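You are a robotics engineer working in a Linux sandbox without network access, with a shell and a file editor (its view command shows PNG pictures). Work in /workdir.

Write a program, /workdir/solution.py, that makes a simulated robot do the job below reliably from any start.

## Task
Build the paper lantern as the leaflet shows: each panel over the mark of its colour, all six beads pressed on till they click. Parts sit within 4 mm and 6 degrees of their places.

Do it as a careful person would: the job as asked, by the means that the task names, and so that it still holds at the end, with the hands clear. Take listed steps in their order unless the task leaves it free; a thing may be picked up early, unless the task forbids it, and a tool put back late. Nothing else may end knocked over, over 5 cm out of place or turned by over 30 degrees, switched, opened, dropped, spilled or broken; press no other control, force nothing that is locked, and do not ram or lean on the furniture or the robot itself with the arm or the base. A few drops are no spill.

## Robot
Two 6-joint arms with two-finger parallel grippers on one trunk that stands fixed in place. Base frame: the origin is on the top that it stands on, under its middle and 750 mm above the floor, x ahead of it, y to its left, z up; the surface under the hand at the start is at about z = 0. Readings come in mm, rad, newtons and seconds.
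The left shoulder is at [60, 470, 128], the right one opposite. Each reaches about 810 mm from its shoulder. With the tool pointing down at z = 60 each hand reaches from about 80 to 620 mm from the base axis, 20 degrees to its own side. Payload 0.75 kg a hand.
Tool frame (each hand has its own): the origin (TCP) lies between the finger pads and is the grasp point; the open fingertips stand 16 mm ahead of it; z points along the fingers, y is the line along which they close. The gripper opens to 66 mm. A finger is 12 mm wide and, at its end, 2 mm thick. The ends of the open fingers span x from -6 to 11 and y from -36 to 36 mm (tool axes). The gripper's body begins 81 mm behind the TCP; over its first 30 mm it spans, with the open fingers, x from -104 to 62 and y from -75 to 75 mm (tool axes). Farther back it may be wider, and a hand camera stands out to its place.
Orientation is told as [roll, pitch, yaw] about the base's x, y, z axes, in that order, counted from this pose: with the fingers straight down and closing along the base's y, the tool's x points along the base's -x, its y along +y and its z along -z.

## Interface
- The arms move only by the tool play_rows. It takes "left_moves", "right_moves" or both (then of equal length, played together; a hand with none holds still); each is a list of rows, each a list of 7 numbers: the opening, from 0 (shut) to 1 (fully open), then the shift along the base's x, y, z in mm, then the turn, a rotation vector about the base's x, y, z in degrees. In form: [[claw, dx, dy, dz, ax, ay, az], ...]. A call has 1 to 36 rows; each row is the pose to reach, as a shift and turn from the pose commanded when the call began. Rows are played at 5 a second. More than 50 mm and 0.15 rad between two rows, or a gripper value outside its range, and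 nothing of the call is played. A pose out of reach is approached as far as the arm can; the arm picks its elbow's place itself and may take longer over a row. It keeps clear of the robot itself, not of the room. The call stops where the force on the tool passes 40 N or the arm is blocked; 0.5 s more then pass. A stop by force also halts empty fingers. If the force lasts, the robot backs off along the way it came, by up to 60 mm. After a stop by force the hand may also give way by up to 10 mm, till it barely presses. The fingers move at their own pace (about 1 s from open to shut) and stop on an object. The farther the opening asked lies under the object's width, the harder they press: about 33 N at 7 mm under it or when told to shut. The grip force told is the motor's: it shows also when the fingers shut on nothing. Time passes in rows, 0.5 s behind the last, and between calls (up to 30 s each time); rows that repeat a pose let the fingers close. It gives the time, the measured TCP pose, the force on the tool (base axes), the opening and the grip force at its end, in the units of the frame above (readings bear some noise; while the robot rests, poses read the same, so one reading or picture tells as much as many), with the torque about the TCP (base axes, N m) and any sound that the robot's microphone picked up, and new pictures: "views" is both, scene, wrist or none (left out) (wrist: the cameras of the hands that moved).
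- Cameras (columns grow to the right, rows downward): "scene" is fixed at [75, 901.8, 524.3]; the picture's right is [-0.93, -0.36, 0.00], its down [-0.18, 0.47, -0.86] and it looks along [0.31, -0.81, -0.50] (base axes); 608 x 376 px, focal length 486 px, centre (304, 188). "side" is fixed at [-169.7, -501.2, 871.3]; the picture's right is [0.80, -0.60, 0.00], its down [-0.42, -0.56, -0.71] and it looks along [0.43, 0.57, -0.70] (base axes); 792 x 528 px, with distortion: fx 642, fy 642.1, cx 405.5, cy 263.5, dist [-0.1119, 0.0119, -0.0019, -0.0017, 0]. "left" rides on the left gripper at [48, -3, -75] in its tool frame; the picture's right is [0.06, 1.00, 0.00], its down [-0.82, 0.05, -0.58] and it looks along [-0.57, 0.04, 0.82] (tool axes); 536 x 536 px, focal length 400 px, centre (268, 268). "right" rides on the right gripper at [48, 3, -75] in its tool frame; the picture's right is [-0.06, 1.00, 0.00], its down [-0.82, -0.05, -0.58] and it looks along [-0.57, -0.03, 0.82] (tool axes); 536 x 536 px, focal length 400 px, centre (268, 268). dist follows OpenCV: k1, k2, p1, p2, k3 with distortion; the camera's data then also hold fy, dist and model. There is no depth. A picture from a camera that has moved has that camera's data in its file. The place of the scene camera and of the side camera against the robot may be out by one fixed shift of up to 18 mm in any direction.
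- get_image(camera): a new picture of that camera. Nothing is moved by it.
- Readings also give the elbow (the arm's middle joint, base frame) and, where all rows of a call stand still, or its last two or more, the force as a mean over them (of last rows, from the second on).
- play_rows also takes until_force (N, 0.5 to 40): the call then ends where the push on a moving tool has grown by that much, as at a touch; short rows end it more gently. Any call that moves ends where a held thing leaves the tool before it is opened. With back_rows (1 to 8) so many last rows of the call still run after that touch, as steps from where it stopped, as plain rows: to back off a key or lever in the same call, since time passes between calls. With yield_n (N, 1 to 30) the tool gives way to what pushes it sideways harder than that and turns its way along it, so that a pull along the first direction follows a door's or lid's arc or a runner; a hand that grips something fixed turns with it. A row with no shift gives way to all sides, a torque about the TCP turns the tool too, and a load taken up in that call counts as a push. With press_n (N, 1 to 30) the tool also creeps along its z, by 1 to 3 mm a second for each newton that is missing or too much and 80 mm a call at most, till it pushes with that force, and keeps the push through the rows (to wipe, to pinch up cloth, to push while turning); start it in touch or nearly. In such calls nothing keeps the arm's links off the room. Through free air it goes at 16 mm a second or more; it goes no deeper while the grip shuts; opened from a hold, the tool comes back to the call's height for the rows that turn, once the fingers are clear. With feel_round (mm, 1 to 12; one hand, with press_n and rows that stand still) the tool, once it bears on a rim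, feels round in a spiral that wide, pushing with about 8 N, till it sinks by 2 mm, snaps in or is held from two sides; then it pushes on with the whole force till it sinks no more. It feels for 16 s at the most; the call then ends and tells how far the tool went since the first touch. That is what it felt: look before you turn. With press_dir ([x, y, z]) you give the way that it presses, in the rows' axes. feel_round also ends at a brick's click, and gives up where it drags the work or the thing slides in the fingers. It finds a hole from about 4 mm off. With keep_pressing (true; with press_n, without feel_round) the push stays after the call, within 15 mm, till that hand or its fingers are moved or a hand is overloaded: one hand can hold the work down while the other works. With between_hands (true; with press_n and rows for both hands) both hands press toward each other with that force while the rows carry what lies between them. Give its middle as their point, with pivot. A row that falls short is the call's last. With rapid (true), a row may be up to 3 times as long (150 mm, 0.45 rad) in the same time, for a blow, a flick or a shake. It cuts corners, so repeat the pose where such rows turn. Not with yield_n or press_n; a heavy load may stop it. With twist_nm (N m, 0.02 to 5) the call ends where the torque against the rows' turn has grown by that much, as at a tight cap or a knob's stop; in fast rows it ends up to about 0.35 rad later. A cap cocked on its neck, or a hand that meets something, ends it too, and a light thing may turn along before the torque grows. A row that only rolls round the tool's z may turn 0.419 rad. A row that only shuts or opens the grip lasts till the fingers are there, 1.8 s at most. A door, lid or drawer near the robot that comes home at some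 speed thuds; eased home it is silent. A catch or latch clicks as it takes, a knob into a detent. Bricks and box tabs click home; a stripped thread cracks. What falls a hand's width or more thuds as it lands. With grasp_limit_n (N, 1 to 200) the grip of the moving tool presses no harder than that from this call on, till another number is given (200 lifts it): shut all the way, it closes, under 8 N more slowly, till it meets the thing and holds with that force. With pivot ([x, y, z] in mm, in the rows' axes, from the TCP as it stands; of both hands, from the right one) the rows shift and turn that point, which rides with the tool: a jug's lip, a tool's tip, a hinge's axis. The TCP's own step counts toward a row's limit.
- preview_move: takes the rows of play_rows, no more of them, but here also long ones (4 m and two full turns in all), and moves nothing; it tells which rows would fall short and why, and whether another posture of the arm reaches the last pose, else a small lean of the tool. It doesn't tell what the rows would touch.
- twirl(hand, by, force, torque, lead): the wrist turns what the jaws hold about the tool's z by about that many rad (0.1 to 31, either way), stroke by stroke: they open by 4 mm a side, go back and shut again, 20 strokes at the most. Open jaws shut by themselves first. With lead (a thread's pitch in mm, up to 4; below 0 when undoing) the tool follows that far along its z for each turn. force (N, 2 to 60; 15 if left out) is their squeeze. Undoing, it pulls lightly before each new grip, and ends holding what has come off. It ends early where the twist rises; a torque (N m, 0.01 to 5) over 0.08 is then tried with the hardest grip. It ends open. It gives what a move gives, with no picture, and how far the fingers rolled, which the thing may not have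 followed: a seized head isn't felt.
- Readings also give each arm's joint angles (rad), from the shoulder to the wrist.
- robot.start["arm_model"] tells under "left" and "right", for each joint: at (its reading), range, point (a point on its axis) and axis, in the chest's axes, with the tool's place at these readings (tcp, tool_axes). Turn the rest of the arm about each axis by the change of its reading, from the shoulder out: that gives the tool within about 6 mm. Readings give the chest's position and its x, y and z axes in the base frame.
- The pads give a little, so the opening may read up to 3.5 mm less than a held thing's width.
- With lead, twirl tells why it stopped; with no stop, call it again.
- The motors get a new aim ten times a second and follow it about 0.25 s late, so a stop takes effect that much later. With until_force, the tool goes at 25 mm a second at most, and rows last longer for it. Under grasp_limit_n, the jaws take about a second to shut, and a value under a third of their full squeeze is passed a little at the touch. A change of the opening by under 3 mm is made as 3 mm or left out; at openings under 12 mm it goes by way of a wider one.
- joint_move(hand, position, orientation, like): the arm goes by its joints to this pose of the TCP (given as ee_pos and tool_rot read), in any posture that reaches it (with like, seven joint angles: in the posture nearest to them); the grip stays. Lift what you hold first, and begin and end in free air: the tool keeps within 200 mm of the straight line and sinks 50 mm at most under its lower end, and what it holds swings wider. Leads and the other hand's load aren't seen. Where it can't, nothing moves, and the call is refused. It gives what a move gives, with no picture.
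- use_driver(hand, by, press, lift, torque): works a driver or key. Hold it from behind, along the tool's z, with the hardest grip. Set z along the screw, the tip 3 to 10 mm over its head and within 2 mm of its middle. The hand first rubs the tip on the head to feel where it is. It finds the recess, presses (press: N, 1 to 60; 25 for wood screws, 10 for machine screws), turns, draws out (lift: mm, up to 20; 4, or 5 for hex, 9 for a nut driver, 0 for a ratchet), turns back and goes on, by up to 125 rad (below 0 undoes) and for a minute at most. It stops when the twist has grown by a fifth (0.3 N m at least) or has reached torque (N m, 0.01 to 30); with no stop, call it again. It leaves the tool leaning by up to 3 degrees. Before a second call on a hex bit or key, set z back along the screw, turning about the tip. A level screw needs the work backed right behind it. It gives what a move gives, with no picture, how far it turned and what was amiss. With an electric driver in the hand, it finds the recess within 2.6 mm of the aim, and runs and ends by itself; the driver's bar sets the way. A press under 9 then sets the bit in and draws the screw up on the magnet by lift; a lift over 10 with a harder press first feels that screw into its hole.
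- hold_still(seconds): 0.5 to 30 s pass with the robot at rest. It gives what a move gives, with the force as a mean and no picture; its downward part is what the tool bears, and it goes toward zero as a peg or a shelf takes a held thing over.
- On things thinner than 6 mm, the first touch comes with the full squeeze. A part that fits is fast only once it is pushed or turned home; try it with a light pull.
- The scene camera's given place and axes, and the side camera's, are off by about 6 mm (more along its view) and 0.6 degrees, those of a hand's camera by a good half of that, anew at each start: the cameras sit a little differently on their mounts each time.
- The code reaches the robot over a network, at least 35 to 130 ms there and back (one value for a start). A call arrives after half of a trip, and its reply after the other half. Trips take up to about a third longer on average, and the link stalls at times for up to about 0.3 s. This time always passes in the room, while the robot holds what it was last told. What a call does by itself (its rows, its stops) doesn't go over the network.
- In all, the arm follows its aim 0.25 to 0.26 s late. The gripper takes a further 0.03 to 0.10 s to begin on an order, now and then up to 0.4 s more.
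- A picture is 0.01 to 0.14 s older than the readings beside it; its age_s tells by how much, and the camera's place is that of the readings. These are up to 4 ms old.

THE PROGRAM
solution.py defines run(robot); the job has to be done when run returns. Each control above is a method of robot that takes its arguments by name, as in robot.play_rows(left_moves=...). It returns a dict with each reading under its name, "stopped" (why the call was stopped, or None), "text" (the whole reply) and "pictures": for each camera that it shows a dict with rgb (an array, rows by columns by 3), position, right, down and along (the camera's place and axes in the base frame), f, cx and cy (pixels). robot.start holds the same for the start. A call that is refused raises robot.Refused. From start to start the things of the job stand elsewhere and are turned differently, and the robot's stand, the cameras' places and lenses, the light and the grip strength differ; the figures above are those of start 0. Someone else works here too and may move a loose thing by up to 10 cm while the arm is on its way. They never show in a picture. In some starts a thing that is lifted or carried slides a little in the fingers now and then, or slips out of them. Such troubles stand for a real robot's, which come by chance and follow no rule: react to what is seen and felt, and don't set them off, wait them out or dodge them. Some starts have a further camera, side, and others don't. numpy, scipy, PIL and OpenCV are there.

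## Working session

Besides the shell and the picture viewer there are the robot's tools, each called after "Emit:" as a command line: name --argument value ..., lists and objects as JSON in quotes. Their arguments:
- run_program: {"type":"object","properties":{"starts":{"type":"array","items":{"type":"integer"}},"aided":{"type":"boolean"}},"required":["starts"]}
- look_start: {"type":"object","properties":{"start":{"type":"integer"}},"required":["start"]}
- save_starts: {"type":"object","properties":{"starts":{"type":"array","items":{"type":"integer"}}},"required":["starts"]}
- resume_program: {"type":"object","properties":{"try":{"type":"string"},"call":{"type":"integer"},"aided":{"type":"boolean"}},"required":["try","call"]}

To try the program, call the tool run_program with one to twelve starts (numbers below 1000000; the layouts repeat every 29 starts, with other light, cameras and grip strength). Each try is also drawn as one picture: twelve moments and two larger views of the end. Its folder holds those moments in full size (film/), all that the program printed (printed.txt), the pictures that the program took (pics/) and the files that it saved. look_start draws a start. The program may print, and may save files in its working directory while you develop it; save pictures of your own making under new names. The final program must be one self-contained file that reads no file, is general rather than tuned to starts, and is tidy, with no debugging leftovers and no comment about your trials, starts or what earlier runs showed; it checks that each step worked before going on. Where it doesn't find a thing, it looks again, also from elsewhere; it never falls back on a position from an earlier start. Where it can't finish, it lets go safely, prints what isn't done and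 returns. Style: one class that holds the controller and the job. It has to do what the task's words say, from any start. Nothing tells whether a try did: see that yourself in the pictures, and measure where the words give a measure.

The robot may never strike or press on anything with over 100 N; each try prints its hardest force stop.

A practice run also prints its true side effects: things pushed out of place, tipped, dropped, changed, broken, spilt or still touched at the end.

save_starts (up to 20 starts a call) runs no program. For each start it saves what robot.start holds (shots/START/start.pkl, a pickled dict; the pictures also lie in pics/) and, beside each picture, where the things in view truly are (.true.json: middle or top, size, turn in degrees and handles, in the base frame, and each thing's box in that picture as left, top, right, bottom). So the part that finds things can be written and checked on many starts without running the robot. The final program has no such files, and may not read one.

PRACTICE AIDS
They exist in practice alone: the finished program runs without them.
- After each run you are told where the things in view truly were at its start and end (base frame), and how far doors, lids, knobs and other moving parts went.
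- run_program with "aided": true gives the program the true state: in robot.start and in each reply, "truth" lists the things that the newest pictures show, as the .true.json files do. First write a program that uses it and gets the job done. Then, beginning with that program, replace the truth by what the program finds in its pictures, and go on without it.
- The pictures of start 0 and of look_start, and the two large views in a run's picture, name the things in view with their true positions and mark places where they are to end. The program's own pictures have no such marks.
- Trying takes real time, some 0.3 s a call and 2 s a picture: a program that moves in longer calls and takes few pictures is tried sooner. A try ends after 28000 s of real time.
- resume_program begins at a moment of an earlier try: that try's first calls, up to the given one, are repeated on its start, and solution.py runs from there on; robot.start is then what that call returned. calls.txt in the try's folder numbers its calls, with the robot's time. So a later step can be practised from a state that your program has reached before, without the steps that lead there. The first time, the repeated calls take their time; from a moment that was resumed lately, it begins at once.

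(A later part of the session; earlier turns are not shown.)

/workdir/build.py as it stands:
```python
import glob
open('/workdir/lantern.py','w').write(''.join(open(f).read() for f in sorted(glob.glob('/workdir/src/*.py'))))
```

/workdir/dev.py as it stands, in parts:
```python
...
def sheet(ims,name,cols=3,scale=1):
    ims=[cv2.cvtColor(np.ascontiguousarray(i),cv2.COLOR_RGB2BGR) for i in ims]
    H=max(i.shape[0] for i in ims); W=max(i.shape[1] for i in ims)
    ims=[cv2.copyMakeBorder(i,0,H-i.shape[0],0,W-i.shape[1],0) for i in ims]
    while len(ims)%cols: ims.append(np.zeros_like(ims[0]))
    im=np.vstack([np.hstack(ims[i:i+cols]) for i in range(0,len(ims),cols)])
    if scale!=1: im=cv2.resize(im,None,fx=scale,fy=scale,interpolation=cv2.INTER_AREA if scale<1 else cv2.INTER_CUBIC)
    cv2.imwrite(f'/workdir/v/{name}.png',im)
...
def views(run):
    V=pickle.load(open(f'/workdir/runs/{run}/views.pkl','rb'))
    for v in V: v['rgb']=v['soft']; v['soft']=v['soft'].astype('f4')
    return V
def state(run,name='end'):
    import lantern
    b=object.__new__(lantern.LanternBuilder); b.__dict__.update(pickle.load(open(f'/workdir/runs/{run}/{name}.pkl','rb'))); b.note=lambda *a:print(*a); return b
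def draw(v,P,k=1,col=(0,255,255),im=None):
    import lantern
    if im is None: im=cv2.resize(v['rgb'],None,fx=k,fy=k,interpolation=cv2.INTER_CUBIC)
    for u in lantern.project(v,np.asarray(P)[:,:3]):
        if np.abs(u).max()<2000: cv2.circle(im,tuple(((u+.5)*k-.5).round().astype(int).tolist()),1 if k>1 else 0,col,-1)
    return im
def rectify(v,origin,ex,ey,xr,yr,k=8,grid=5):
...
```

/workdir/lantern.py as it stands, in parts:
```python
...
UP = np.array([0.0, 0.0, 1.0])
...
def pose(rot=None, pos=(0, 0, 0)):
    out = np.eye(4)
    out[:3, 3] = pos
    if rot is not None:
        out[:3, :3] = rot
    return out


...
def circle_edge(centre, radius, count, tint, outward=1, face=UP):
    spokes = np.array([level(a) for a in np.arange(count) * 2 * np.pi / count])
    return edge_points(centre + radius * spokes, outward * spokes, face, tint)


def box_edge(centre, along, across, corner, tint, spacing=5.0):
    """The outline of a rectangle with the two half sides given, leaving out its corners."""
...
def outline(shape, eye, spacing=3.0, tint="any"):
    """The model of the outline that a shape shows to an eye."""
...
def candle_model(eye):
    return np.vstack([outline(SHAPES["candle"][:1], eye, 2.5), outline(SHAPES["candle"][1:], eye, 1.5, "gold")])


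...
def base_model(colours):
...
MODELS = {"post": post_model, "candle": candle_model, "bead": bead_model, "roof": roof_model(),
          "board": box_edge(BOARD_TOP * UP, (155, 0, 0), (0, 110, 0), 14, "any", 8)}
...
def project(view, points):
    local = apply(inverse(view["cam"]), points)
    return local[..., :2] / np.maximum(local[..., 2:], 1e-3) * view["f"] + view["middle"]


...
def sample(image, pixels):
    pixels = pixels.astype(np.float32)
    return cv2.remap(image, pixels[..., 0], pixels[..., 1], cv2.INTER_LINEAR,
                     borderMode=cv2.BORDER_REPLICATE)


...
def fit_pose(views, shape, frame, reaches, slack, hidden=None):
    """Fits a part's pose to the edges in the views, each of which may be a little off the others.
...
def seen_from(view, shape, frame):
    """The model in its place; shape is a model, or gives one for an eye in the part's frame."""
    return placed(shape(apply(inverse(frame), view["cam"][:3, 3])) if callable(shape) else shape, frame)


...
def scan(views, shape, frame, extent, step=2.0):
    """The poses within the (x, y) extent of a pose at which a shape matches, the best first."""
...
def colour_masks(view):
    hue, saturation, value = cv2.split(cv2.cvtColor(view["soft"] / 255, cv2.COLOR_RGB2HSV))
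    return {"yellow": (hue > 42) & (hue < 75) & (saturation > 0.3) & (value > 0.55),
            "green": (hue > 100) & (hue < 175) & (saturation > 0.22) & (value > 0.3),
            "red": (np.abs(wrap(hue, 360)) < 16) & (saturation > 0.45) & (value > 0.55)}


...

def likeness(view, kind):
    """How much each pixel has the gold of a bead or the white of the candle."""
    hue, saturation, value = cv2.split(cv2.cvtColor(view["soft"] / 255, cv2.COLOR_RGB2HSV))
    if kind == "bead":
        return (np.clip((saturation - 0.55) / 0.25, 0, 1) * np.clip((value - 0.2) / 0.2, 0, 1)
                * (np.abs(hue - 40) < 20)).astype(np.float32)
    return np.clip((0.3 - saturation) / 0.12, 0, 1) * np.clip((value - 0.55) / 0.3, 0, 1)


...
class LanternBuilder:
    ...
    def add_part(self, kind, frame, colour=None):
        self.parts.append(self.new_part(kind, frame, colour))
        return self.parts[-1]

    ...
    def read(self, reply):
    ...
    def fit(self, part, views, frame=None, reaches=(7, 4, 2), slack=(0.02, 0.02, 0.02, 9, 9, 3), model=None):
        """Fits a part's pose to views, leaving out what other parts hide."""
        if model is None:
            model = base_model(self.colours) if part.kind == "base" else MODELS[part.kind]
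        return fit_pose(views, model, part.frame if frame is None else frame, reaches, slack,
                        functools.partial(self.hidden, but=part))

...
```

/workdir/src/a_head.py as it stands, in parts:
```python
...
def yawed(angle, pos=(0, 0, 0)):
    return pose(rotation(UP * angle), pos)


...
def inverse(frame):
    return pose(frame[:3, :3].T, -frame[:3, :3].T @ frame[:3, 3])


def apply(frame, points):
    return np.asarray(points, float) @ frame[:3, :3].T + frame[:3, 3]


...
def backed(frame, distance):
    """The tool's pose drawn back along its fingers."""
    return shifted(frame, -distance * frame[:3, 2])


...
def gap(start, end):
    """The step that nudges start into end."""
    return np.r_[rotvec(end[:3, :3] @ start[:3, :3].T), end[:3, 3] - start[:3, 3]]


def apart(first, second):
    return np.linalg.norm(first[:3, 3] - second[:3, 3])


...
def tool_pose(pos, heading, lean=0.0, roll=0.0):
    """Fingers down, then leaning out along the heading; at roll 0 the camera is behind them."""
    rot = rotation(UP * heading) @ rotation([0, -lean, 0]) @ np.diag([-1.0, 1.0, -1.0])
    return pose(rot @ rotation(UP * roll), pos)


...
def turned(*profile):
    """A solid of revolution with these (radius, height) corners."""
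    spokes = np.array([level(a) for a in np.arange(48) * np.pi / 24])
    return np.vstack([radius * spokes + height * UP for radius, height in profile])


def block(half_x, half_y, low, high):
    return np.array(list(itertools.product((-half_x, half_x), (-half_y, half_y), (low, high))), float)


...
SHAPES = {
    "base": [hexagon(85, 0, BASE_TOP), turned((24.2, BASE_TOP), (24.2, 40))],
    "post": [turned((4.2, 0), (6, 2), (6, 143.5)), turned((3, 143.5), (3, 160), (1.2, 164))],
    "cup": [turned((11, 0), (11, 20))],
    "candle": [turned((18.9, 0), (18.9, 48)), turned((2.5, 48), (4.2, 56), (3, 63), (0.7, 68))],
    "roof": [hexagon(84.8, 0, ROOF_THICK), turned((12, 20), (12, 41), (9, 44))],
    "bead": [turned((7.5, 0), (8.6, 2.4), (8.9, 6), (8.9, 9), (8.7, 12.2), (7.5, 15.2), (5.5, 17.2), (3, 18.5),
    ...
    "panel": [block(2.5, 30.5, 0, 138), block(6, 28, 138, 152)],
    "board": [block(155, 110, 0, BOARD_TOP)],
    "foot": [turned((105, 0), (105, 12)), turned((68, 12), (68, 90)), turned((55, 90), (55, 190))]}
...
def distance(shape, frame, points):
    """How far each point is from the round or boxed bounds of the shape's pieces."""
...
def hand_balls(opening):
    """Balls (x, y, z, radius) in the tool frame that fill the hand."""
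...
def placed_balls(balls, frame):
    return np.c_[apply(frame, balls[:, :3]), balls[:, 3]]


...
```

View /workdir/v/a.png

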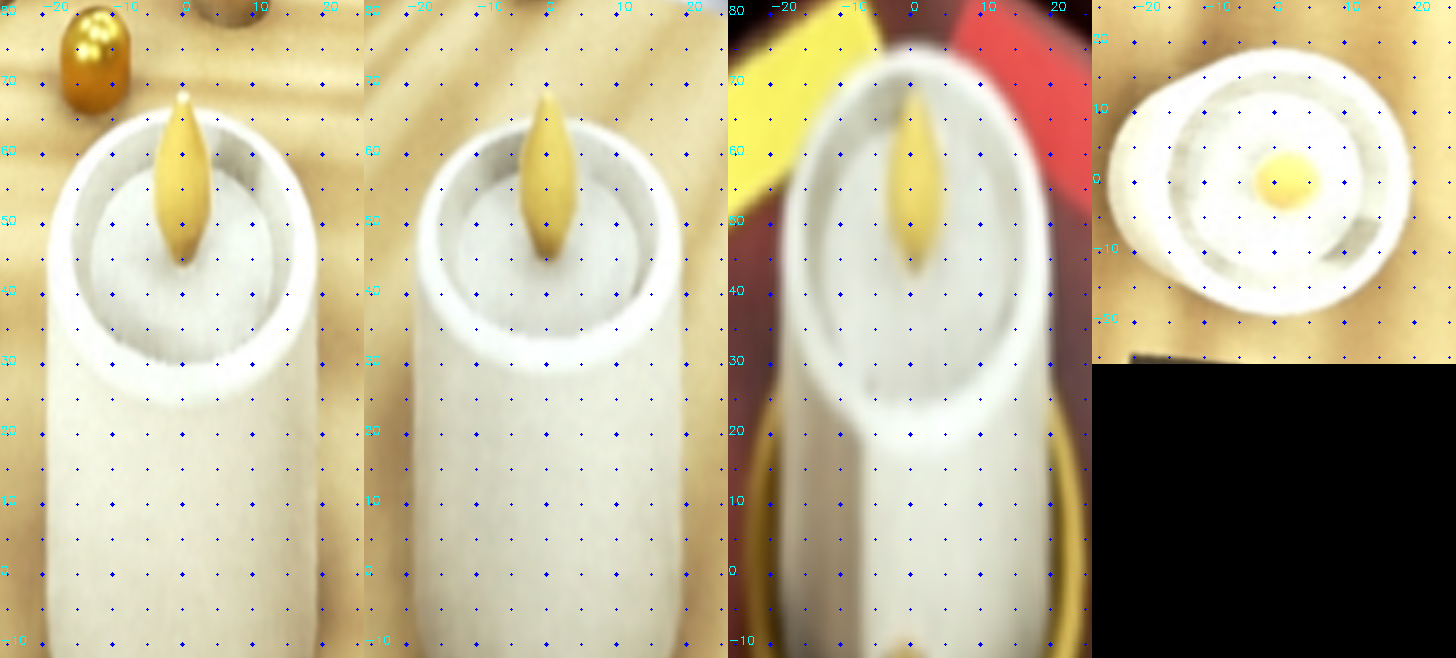

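View /workdir/v/b.png

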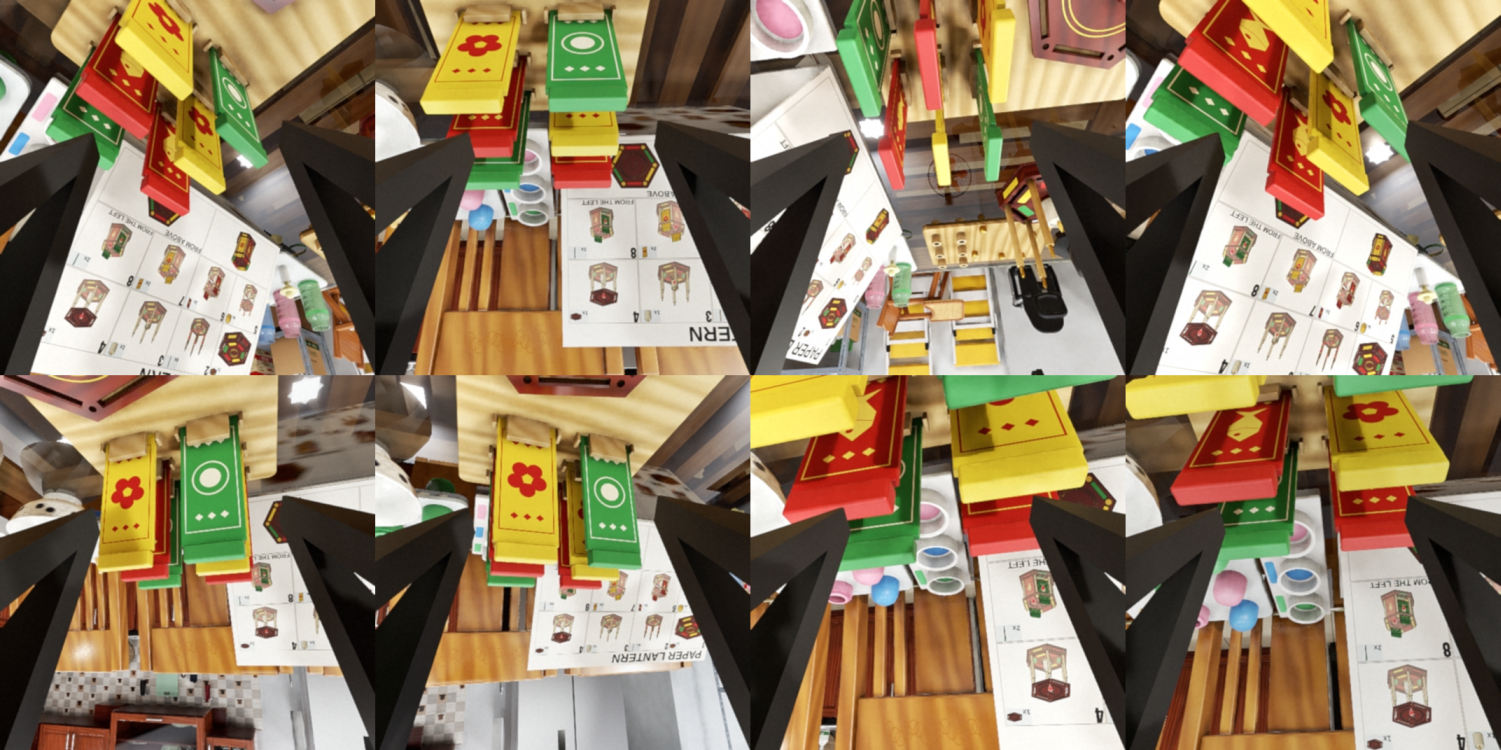

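```bash
cd /workdir; cat > t5.py <<'E'
from dev import *
from lantern import *
V=views('022_start0'); b=state('022_start0')
print(b.base.frame[:3,3])
ims=[rectify(V[i],(375.5,-72,8),(0,-1,0),UP,(-42,42),(-8,162),5) for i in (16,17,13)]
ims.append(rectify(V[14],(376,-72,160),(1,0,0),(0,1,0),(-25,70),(-130,40),5))
sheet(ims,'a',4)
E
python3 t5.py
```

```text
[235.42 199.47  -0.  ]
```

View /workdir/v/a.png

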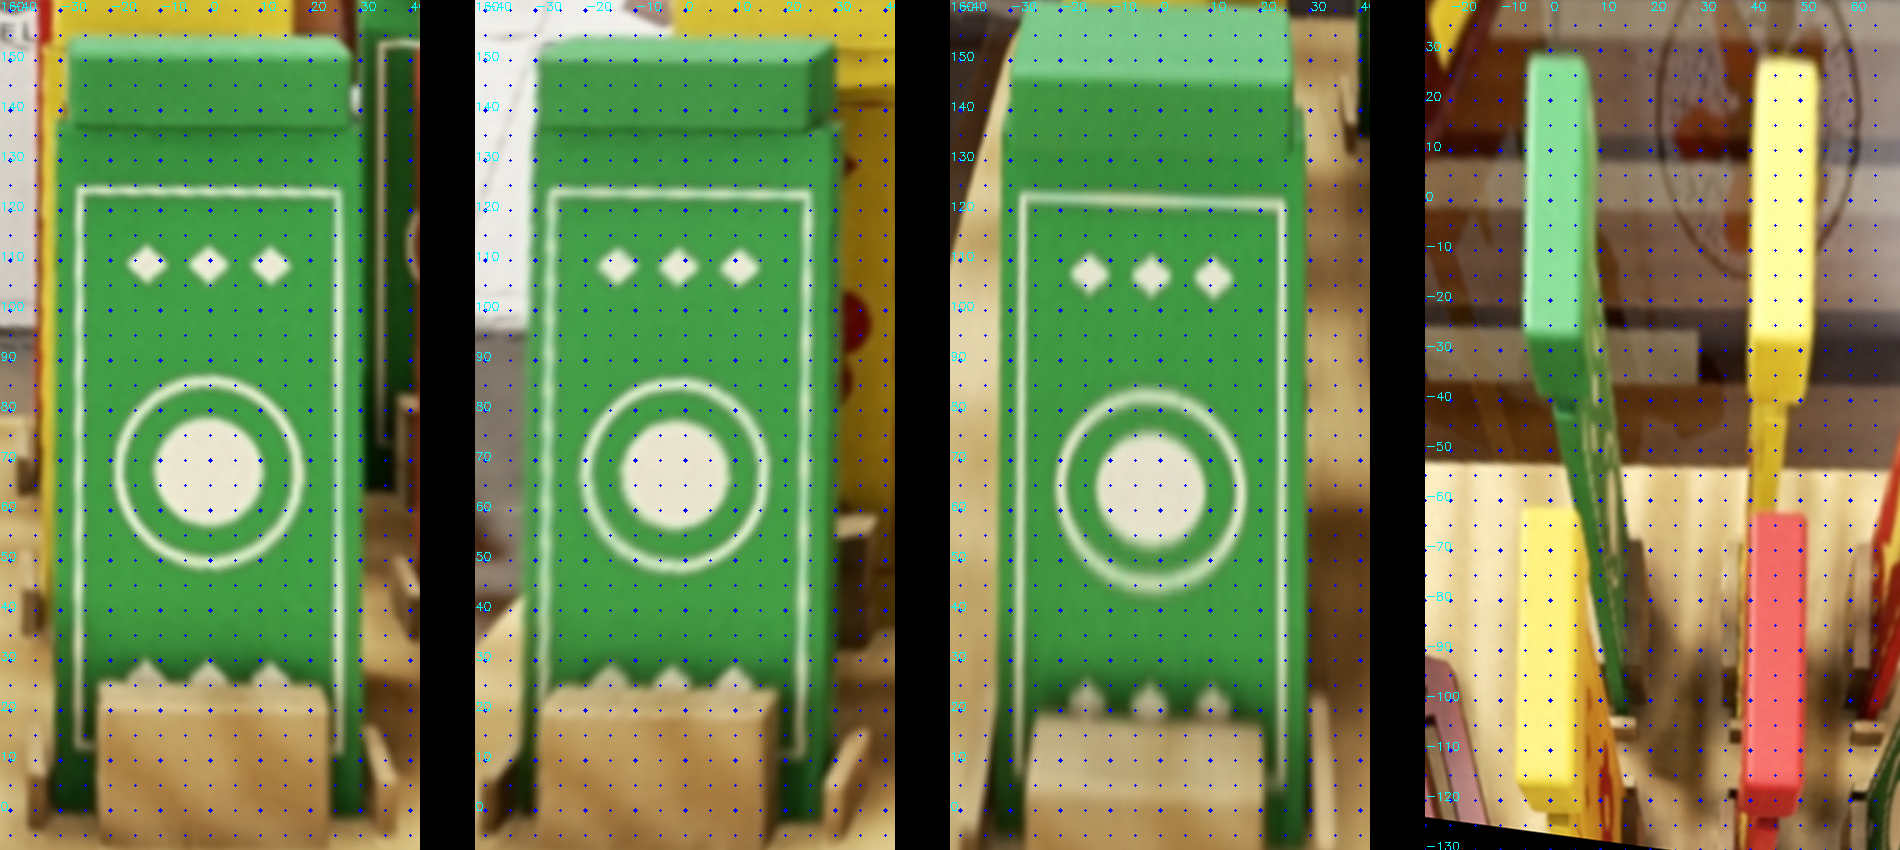

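```bash
cd /workdir; python3 - <<'E'
a=open('src/a_head.py').read()
a=a.replace('''"candle": [turned((18.9, 0), (18.9, 48)), turned((2.5, 48), (4.2, 56), (3, 63), (0.7, 68))],''','''"candle": [turned((17.9, 0), (18.9, 1), (18.9, 46.5), (17.9, 48)),
               turned((1, 44.5), (3.2, 49), (4.1, 55), (3.3, 61), (0.7, 68))],''')
a=a.replace('''    "board":''','''    "rack": [block(9, 36, 0, 25)],
    "board":''')
open('src/a_head.py','w').write(a)
b=open('src/b_vision.py').read()
b=b.replace('''    return np.vstack([outline(SHAPES["candle"][:1], eye, 2.5), outline(SHAPES["candle"][1:], eye, 1.5, "gold")])
''','''    flame = outline(SHAPES["candle"][1:], eye, 1.5, "gold")
    return np.vstack([outline(SHAPES["candle"][:1], eye, 2.5), flame[(flame[:, 2] > 48) | (eye[2] > 90)],
                      circle_edge(48 * UP, 15.6, 30, "dark")])


def panel_model(colour, eye):
    """The outline, the top of the tab and the frame that is printed on the faces."""
    ink = "green" if colour == "red" else "red"
    face = (np.sign(eye[0]) * 2.5, 0, 69)
    frame = [box_edge(face, (0, np.sign(eye[0]) * (26 + side), 0), (0, 0, 56 + side), 3, ink, 6) for side in (1, -1)]
    frame[1][:, 3:6] *= -1
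    return np.vstack([outline(SHAPES["panel"], eye, 4), box_edge(151.8 * UP, (5.8, 0, 0), (0, 27.8, 0), 2, "any", 3),
                      *frame])
''')
b=b.replace('''def likeness(view, kind):''','''def find_panels(views, middle, extent):
    """Guesses at the poses and colours of upright panels, from the tops of their tabs."""
    top = box_edge(152 * UP, (6, 0, 0), (0, 28, 0), 2, "any", 6)
    found = [item for turn in np.radians(np.arange(0, 180, 5)) for item in scan(views, top, yawed(turn, middle), extent)]
    masks, guesses = [colour_masks(view) for view in views], []
    for _, frame in sorted(found, key=lambda item: -item[0])[:120]:
        places = apply(frame, [(0, y, 152) for y in range(-24, 25, 6)])
        shares = {colour: np.mean([sample(mask[colour].astype(np.float32), project(view, places)[None])
                                   for view, mask in zip(views, masks)]) for colour in masks[0]}
        colour = max(shares, key=shares.get)
        if shares[colour] > 0.3 and all(apart(frame, guess[0]) > 8 for guess in guesses):
            guesses.append((frame, colour))
    return guesses[:14]


def likeness(view, kind):''')
open('src/b_vision.py','w').write(b)
c=open('src/c_control.py').read()
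c=c.replace('''        if model is None:
            model = base_model(self.colours) if part.kind == "base" else MODELS[part.kind]
''','''        if model is None and part.kind == "panel":
            model = functools.partial(panel_model, part.colour)
        elif model is None:
            model = base_model(self.colours) if part.kind == "base" else MODELS[part.kind]
''')
open('src/c_control.py','w').write(c)
E
python3 build.py; cat > t5.py <<'E'
from dev import *
from lantern import *
import time
V=views('022_start0'); b=state('022_start0')
for p in b.parts: p.shape=SHAPES[p.kind]
for i in (0,1,2):
    v=V[i]; F=v['held'][0][1] if v['held'] else [f for k,f in v['parts'] if k=='candle'][0]
    f=fit_pose([v],candle_model,F,(14,8,4,2),(.05,.05,.05,5,5,5)); print(round(f.share,2),f.good,(inverse(v['tool'])@f.frame)[:3,3],f.frame[:3,3],np.degrees(f.frame[:2,2]))
for run,sel in(('022_start0',None),('014_start8',1),('014_start12',1),('014_start17',1),('014_start20',1),('014_start4',1)):
    W=views(run); vs=[v for v in W if v.get('tag')=='panels'] if sel else W[12:16]; bb=state(run)
    t=time.time(); G=find_panels(vs,np.array([428,bb.base.frame[1,3]-290,8]),(100,140)); t=time.time()-t
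    F=[(fit_pose(vs,functools.partial(panel_model,c),g,(4,2),(.03,.03,.1,4,4,1)),c) for g,c in G]
    print(run,'%.1f'%t,[(c[0],f.frame[:3,3].round().astype(int).tolist(),round(f.share,2)) for f,c in F])
    if not sel: F0=F
P=[b.add_part('panel',f.frame,c) for f,c in F0[:6]]
for p in P: b.add_part('rack',p.frame)
ims=[]
for p in P:
    for k in range(2): f=b.fit(p,V[12:20],None,(4,2),(.03,.03,.1,4,4,1)); p.frame=f.frame
    print(p.colour,f.frame[:3,3],np.degrees(gap(np.eye(4),f.frame)[:3]),round(f.share,2))
    if f.frame[0,3]<390:
        s=np.sign(apply(inverse(p.frame),V[16]['cam'][:3,3])[0])
        ims+=[rectify(V[i],apply(p.frame,(2.5*s,0,0)),p.frame[:3,1],p.frame[:3,2],(-36,36),(-4,156),5) for i in (16,13)]
sheet(ims,'a',4)
E
python3 t5.py
```

```text
0.55 66.93703779699264 [ 20.68   1.58 103.68] [302.91 434.71  11.32] [ 0.31 -0.26]
0.39 42.45197187579808 [18.07  0.76 41.21] [303.53 434.84  53.48] [-0.11  0.22]
0.42 45.480268631128254 [19.11  0.38 45.62] [231.55 203.01  58.25] [ 1.19 -1.91]
022_start0 6.6 [('y', [421, -71, 8], np.float64(0.34)), ('g', [467, -162, 8], np.float64(0.34)), ('r', [467, -72, 8], np.float64(0.4)), ('g', [376, -70, 8], np.float64(0.47)), ('r', [419, -161, 8], np.float64(0.42)), ('y', [376, -162, 8], np.float64(0.45)), ('g', [376, -87, 8], np.float64(0.26)), ('y', [377, -174, 8], np.float64(0.25)), ('r', [419, -178, 8], np.float64(0.18)), ('y', [421, -90, 9], np.float64(0.18)), ('r', [422, -150, 8], np.float64(0.18)), ('g', [466, -179, 8], np.float64(0.16)), ('y', [423, -57, 8], np.float64(0.19)), ('y', [377, -150, 8], np.float64(0.24))]
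014_start8 6.2 [('y', [440, -72, 7], np.float64(0.17)), ('r', [485, -74, 7], np.float64(0.3)), ('g', [395, -71, 7], np.float64(0.28)), ('g', [482, -164, 7], np.float64(0.27)), ('r', [436, -163, 7], np.float64(0.28)), ('y', [389, -160, 6], np.float64(0.27)), ('y', [441, -61, 8], np.float64(0.13)), ('g', [394, -88, 8], np.float64(0.16)), ('r', [486, -66, 7], np.float64(0.16)), ('g', [393, -104, 7], np.float64(0.14)), ('r', [472, -76, 7], np.float64(0.14)), ('y', [392, -129, 8], np.float64(0.13)), ('y', [441, -87, 8], np.float64(0.1)), ('r', [486, -90, 7], np.float64(0.12))]
014_start12 6.1 [('y', [436, -57, 7], np.float64(0.25)), ('r', [480, -55, 6], np.float64(0.31)), ('g', [390, -59, 7], np.float64(0.34)), ('r', [438, -148, 6], np.float64(0.3)), ('g', [484, -146, 6], np.float64(0.24)), ('y', [393, -149, 6], np.float64(0.39)), ('r', [438, -157, 7], np.float64(0.19)), ('g', [391, -46, 7], np.float64(0.2)), ('y', [436, -72, 8], np.float64(0.16)), ('g', [451, -148, 7], np.float64(0.15)), ('y', [395, -131, 7], np.float64(0.1)), ('g', [451, -157, 8], np.float64(0.15)), ('g', [393, -80, 7], np.float64(0.14)), ('r', [427, -145, 8], np.float64(0.11))]
014_start17 6.3 [('y', [438, -17, 8], np.float64(0.25)), ('g', [392, -13, 7], np.float64(0.43)), ('r', [483, -19, 7], np.float64(0.33)), ('r', [433, -106, 7], np.float64(0.4)), ('g', [479, -108, 7], np.float64(0.34)), ('y', [390, -105, 7], np.float64(0.36)), ('y', [438, -6, 8], np.float64(0.21)), ('y', [437, -35, 8], np.float64(0.18)), ('g', [392, -32, 8], np.float64(0.21)), ('y', [390, -85, 8], np.float64(0.17)), ('r', [435, -92, 8], np.float64(0.17)), ('r', [434, -125, 8], np.float64(0.17)), ('y', [439, 6, 8], np.float64(0.17)), ('r', [482, -32, 8], np.float64(0.21))]
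014_start20 6.1 [('y', [438, -82, 8], np.float64(0.31)), ('g', [392, -79, 8], np.float64(0.43)), ('r', [482, -82, 8], np.float64(0.42)), ('g', [479, -172, 7], np.float64(0.41)), ('y', [390, -171, 8], np.float64(0.46)), ('r', [433, -171, 7], np.float64(0.47)), ('g', [393, -99, 8], np.float64(0.18)), ('r', [435, -160, 8], np.float64(0.18)), ('y', [389, -182, 8], np.float64(0.21)), ('r', [437, -184, 8], np.float64(0.2)), ('g', [479, -187, 8], np.float64(0.19)), ('y', [391, -153, 8], np.float64(0.23)), ('y', [390, -137, 8], np.float64(0.21)), ('y', [435, -99, 9], np.float64(0.15))]
014_start4 5.8 [('r', [431, -214, 6], np.float64(0.44)), ('y', [426, -125, 7], np.float64(0.31)), ('r', [474, -123, 6], np.float64(0.32)), ('g', [383, -124, 7], np.float64(0.35)), ('g', [475, -213, 6], np.float64(0.32)), ('y', [385, -215, 6], np.float64(0.36)), ('y', [431, -120, 7], np.float64(0.22)), ('r', [431, -198, 7], np.float64(0.17)), ('y', [431, -139, 8], np.float64(0.13)), ('r', [474, -138, 8], np.float64(0.17)), ('y', [385, -199, 7], np.float64(0.21)), ('r', [431, -228, 7], np.float64(0.2)), ('g', [475, -230, 8], np.float64(0.16)), ('r', [463, -130, 7], np.float64(0.17))]
yellow [421.14 -70.9    8.62] [ 0.27  0.62 -1.08] 0.41
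green [ 464.6  -161.98    8.22] [ 0.18  1.   -1.15] 0.55
red [465.12 -73.06   8.65] [-0.15  1.3  -1.69] 0.61
green [374.57 -70.63   7.62] [-0.04  1.01 -1.24] 0.51
red [ 419.57 -161.23    7.65] [ 0.16  0.81 -0.74] 0.51
yellow [ 373.46 -160.63    8.01] [ 0.15  0.72 -0.97] 0.49
```

View /workdir/v/a.png

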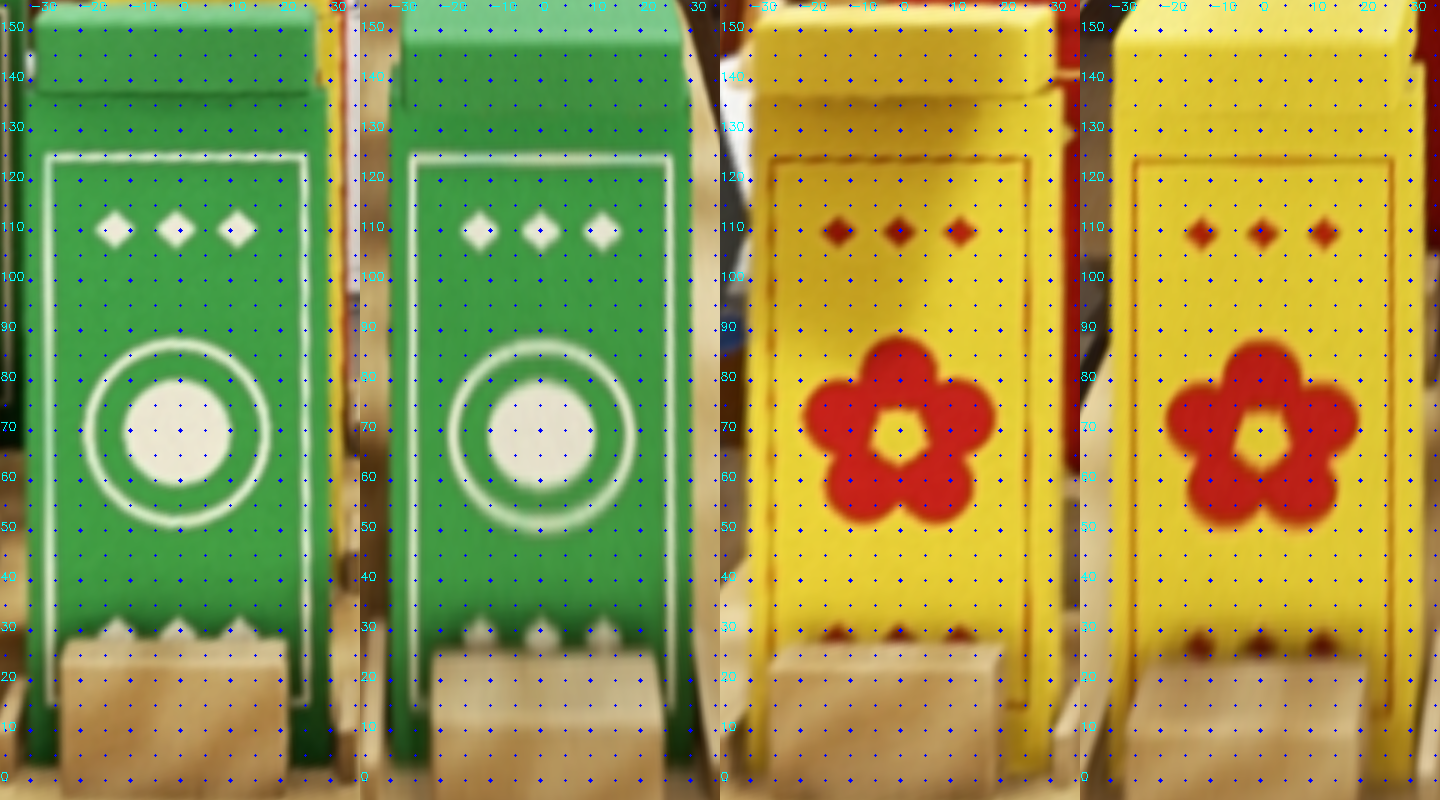

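```bash
cd /workdir; cat > t5.py <<'E'
from dev import *
from lantern import *
V=views('022_start0'); W=views('021_start0'); ims=[]
F0=[f for k,f in V[0]['parts'] if k=='candle'][0]
f=fit_pose(W[23:26]+V[:1],candle_model,F0,(4,2,2),(.05,.05,.05,5,5,5)); print(f.frame[:3,3],f.share,np.degrees(f.frame[:2,2]))
for v,F in((V[0],f.frame),(V[1],V[1]['held'][0][1]),(V[2],V[2]['held'][0][1])):
    g=fit_pose([v],candle_model,F,(14,8,4,2,2,2),(.05,.05,.05,5,5,5)); print(g.frame[:3,3],g.share,np.degrees(g.frame[:2,2]))
    ims.append(draw(v,seen_from(v,candle_model,g.frame),2.5,(255,0,0))[0:900,420:940])
sheet(ims,'a',3)
E
python3 t5.py
```

```text
[303.8  434.6   10.94] 0.5923615788854738 [ 0.17 -0.12]
[303.09 434.66  11.3 ] 0.5682998060683779 [ 0.13 -0.22]
[303.45 435.    53.53] 0.41624028371319416 [-0.08  0.05]
[231.61 202.97  58.28] 0.39882263101499454 [ 1.23 -1.79]
```

View /workdir/v/a.png

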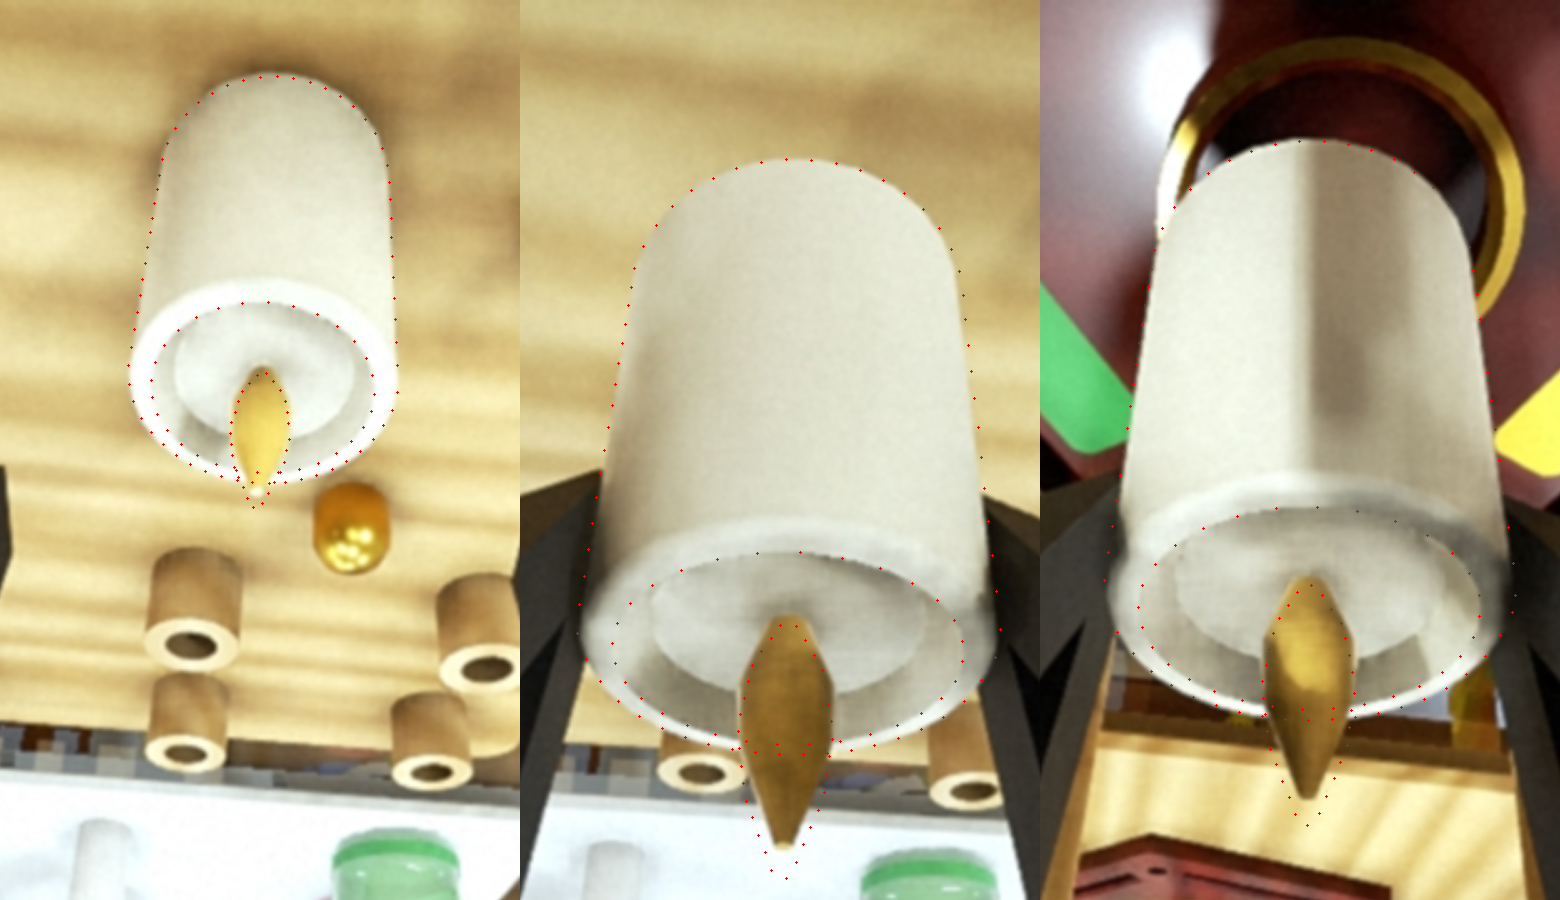

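```bash
cd /workdir; cat > t6.py <<'E'
from dev import *
from lantern import *
def tune(p,score,steps=(1,.5,.25,.12)):
    best=score(p)
    for s in steps:
        for rep in range(2):
            for k in p:
                for d in (s,-s):
                    while True:
                        q={**p,k:p[k]+d}; x=score(q)
                        if x>best+1e-4: p,best=q,x
                        else: break
        print(round(best,3),{k:round(v,2) for k,v in p.items()})
    return p
if __name__=='__main__':
  V=views('022_start0'); W=views('021_start0')
  F0=[f for k,f in V[0]['parts'] if k=='candle'][0]; F0=pose(None,(*F0[:2,3],8.3)); F1=[f for k,f in V[3]['parts'] if k=='candle'][0]
  def score(p):
    def m(eye):
        fl=outline([turned((p['f0'],p['z0']),(p['f1'],p['z1']),(p['f2'],p['z2']),(.7,68))],eye,1.5,'gold')
        return np.vstack([outline([turned((p['r0']-1,0),(p['r0'],p['c']),(p['r1'],p['h']-1.5),(p['r1']-1,p['h']))],eye,2.5),fl,circle_edge(p['h']*UP,p['ri'],30,'dark')])
    return np.mean([fit_pose(W[23:26]+V[:1],m,F0,(3,2),(.001,.001,.05,5,5,.01)).share]*2+[fit_pose(V[3:6],m,F1,(3,2),(.001,.001,.05,5,5,.01)).share]+[fit_pose([V[i]],m,V[i]['held'][0][1],(14,8,4,2),(.05,.05,.05,5,5,5)).share for i in (1,2)])
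  tune(dict(r0=18.6,c=1,r1=18.6,h=49,ri=15.6,f0=1.5,z0=46,f1=4,z1=53,f2=3.8,z2=58),score,(.6,.25))
E
time python3 t6.py
```

```text
0.645 {'r0': 19.2, 'c': 0.4, 'r1': 19.2, 'h': 49.6, 'ri': 15.6, 'f0': 2.1, 'z0': 46, 'f1': 4, 'z1': 52.4, 'f2': 3.8, 'z2': 58}
0.691 {'r0': 18.95, 'c': 0.9, 'r1': 19.2, 'h': 49.6, 'ri': 15.85, 'f0': 2.1, 'z0': 46, 'f1': 4, 'z1': 52.4, 'f2': 3.8, 'z2': 57.75}
real	0m6.190s
user	0m6.142s
sys	0m0.166s
```

```bash
cd /workdir; python3 - <<'E'
a=open('src/a_head.py').read()
i=a.index('    "candle": [turned'); j=a.index('    "roof": [hex')
a=a[:i]+'''    "candle": [turned((18, 0), (19, 0.9), (19.1, 48.1), (18.2, 49.6)),
               turned((2.1, 46), (4, 52.4), (3.8, 57.8), (0.7, 68))],
'''+a[j:]
open('src/a_head.py','w').write(a)
b=open('src/b_vision.py').read()
b=b.replace('circle_edge(48 * UP, 15.6, 30, "dark")','circle_edge(49.6 * UP, 15.8, 30, "dark")').replace("flame[:, 2] > 48","flame[:, 2] > 50").replace("2.5, 0, 69)","2.5, 0, 69.5)").replace("56 + side","55 + side")
open('src/b_vision.py','w').write(b)
E
python3 build.py; cat > t5.py <<'E'
from dev import *
from lantern import *
b=state('022_start0'); print(b.left.limits.T)
def hold(side,s,t,roll,z=143):
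    T=tool_pose((0,side*s,z),-side*np.pi/2,np.radians(t),roll); return backed(T,16)
def clear(A,B):
    out=99
    for da,oa,db,ob in ((0,12,0,28),(0,12,15,28),(0,12,35,28),(0,28,0,12),(15,28,0,12),(35,28,0,12)):
        P=placed_balls(hand_balls(oa),backed(A,da)); Q=placed_balls(hand_balls(ob),backed(B,db))
        out=min(out,(cdist(P[:,:3],Q[:,:3])-P[:,3:]-Q[:,3]).min())
    return out
for rr in (0,np.pi):
  for rl in (0,np.pi):
    print('right roll %d left roll %d'%(rr,rl),[(tot,round(clear(hold(-1,20,tot-20,rr),hold(1,19,20,rl)))) for tot in (45,50,55,60,65,70,80,90)])
for rr in (0,np.pi):
    print('pick',rr,[(t,round(min((distance(SHAPES['panel'],pose(None,(x,y,0)),B[:,:3])-B[:,3]).min() for x,y in((0,-90),(46,-90),(46,0)) for B in [placed_balls(hand_balls(28),backed(hold(-1,20,t,rr),d)) for d in (0,20,40)]))) for t in (20,25,30,35,40,45,50,60)])
    obs=[('roof',pose(None,(-71,0,130))@yawed(np.pi/6))]+[('bead',pose(None,(0,y,138))) for y in (-41,41)]+[('panel',pose(None,(-71,0,0))@yawed(a)@pose(None,(71,0,0))) for a in (np.pi/3,-np.pi/3)]
    for s in (12,19):
      print('seat',rr,s,[(t,round(min((distance(SHAPES[k],f,B[:,:3])-B[:,3]).min() for k,f in obs[1:] for B in [placed_balls(hand_balls(o),hold(1,s,t,rr)) for o in (12,20)]),1)) for t in (0,10,15,20,25,30,40)])
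E
python3 t5.py
```

```text
[[-3.05 -1.82  0.03 -3.05 -1.83 -3.05]
 [ 3.05  1.22  3.11  3.05  2.2   3.05]]
right roll 0 left roll 0 [(45, -50), (50, -46), (55, -43), (60, -30), (65, -17), (70, -5), (80, 21), (90, 32)]
right roll 0 left roll 3 [(45, -26), (50, -13), (55, -1), (60, 12), (65, 23), (70, 31), (80, 31), (90, 32)]
right roll 3 left roll 0 [(45, -27), (50, -15), (55, -5), (60, 5), (65, 14), (70, 22), (80, 31), (90, 32)]
right roll 3 left roll 3 [(45, -14), (50, -4), (55, 5), (60, 15), (65, 24), (70, 31), (80, 31), (90, 32)]
pick 0 [(20, 17), (25, 17), (30, 17), (35, 16), (40, 13), (45, 8), (50, 1), (60, -4)]
seat 0 12 [(0, np.float64(11.1)), (10, np.float64(7.8)), (15, np.float64(6.3)), (20, np.float64(4.8)), (25, np.float64(3.6)), (30, np.float64(2.4)), (40, np.float64(-1.4))]
seat 0 19 [(0, np.float64(5.8)), (10, np.float64(2.9)), (15, np.float64(1.4)), (20, np.float64(0.1)), (25, np.float64(-1.0)), (30, np.float64(-1.7)), (40, np.float64(-2.4))]
pick 3.141592653589793 [(20, 17), (25, 17), (30, 17), (35, 16), (40, 13), (45, 11), (50, 8), (60, 2)]
seat 3.141592653589793 12 [(0, np.float64(11.1)), (10, np.float64(7.8)), (15, np.float64(6.3)), (20, np.float64(4.8)), (25, np.float64(3.6)), (30, np.float64(2.4)), (40, np.float64(-1.4))]
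seat 3.141592653589793 19 [(0, np.float64(5.8)), (10, np.float64(2.9)), (15, np.float64(1.4)), (20, np.float64(0.1)), (25, np.float64(-1.0)), (30, np.float64(-1.7)), (40, np.float64(-2.4))]
```

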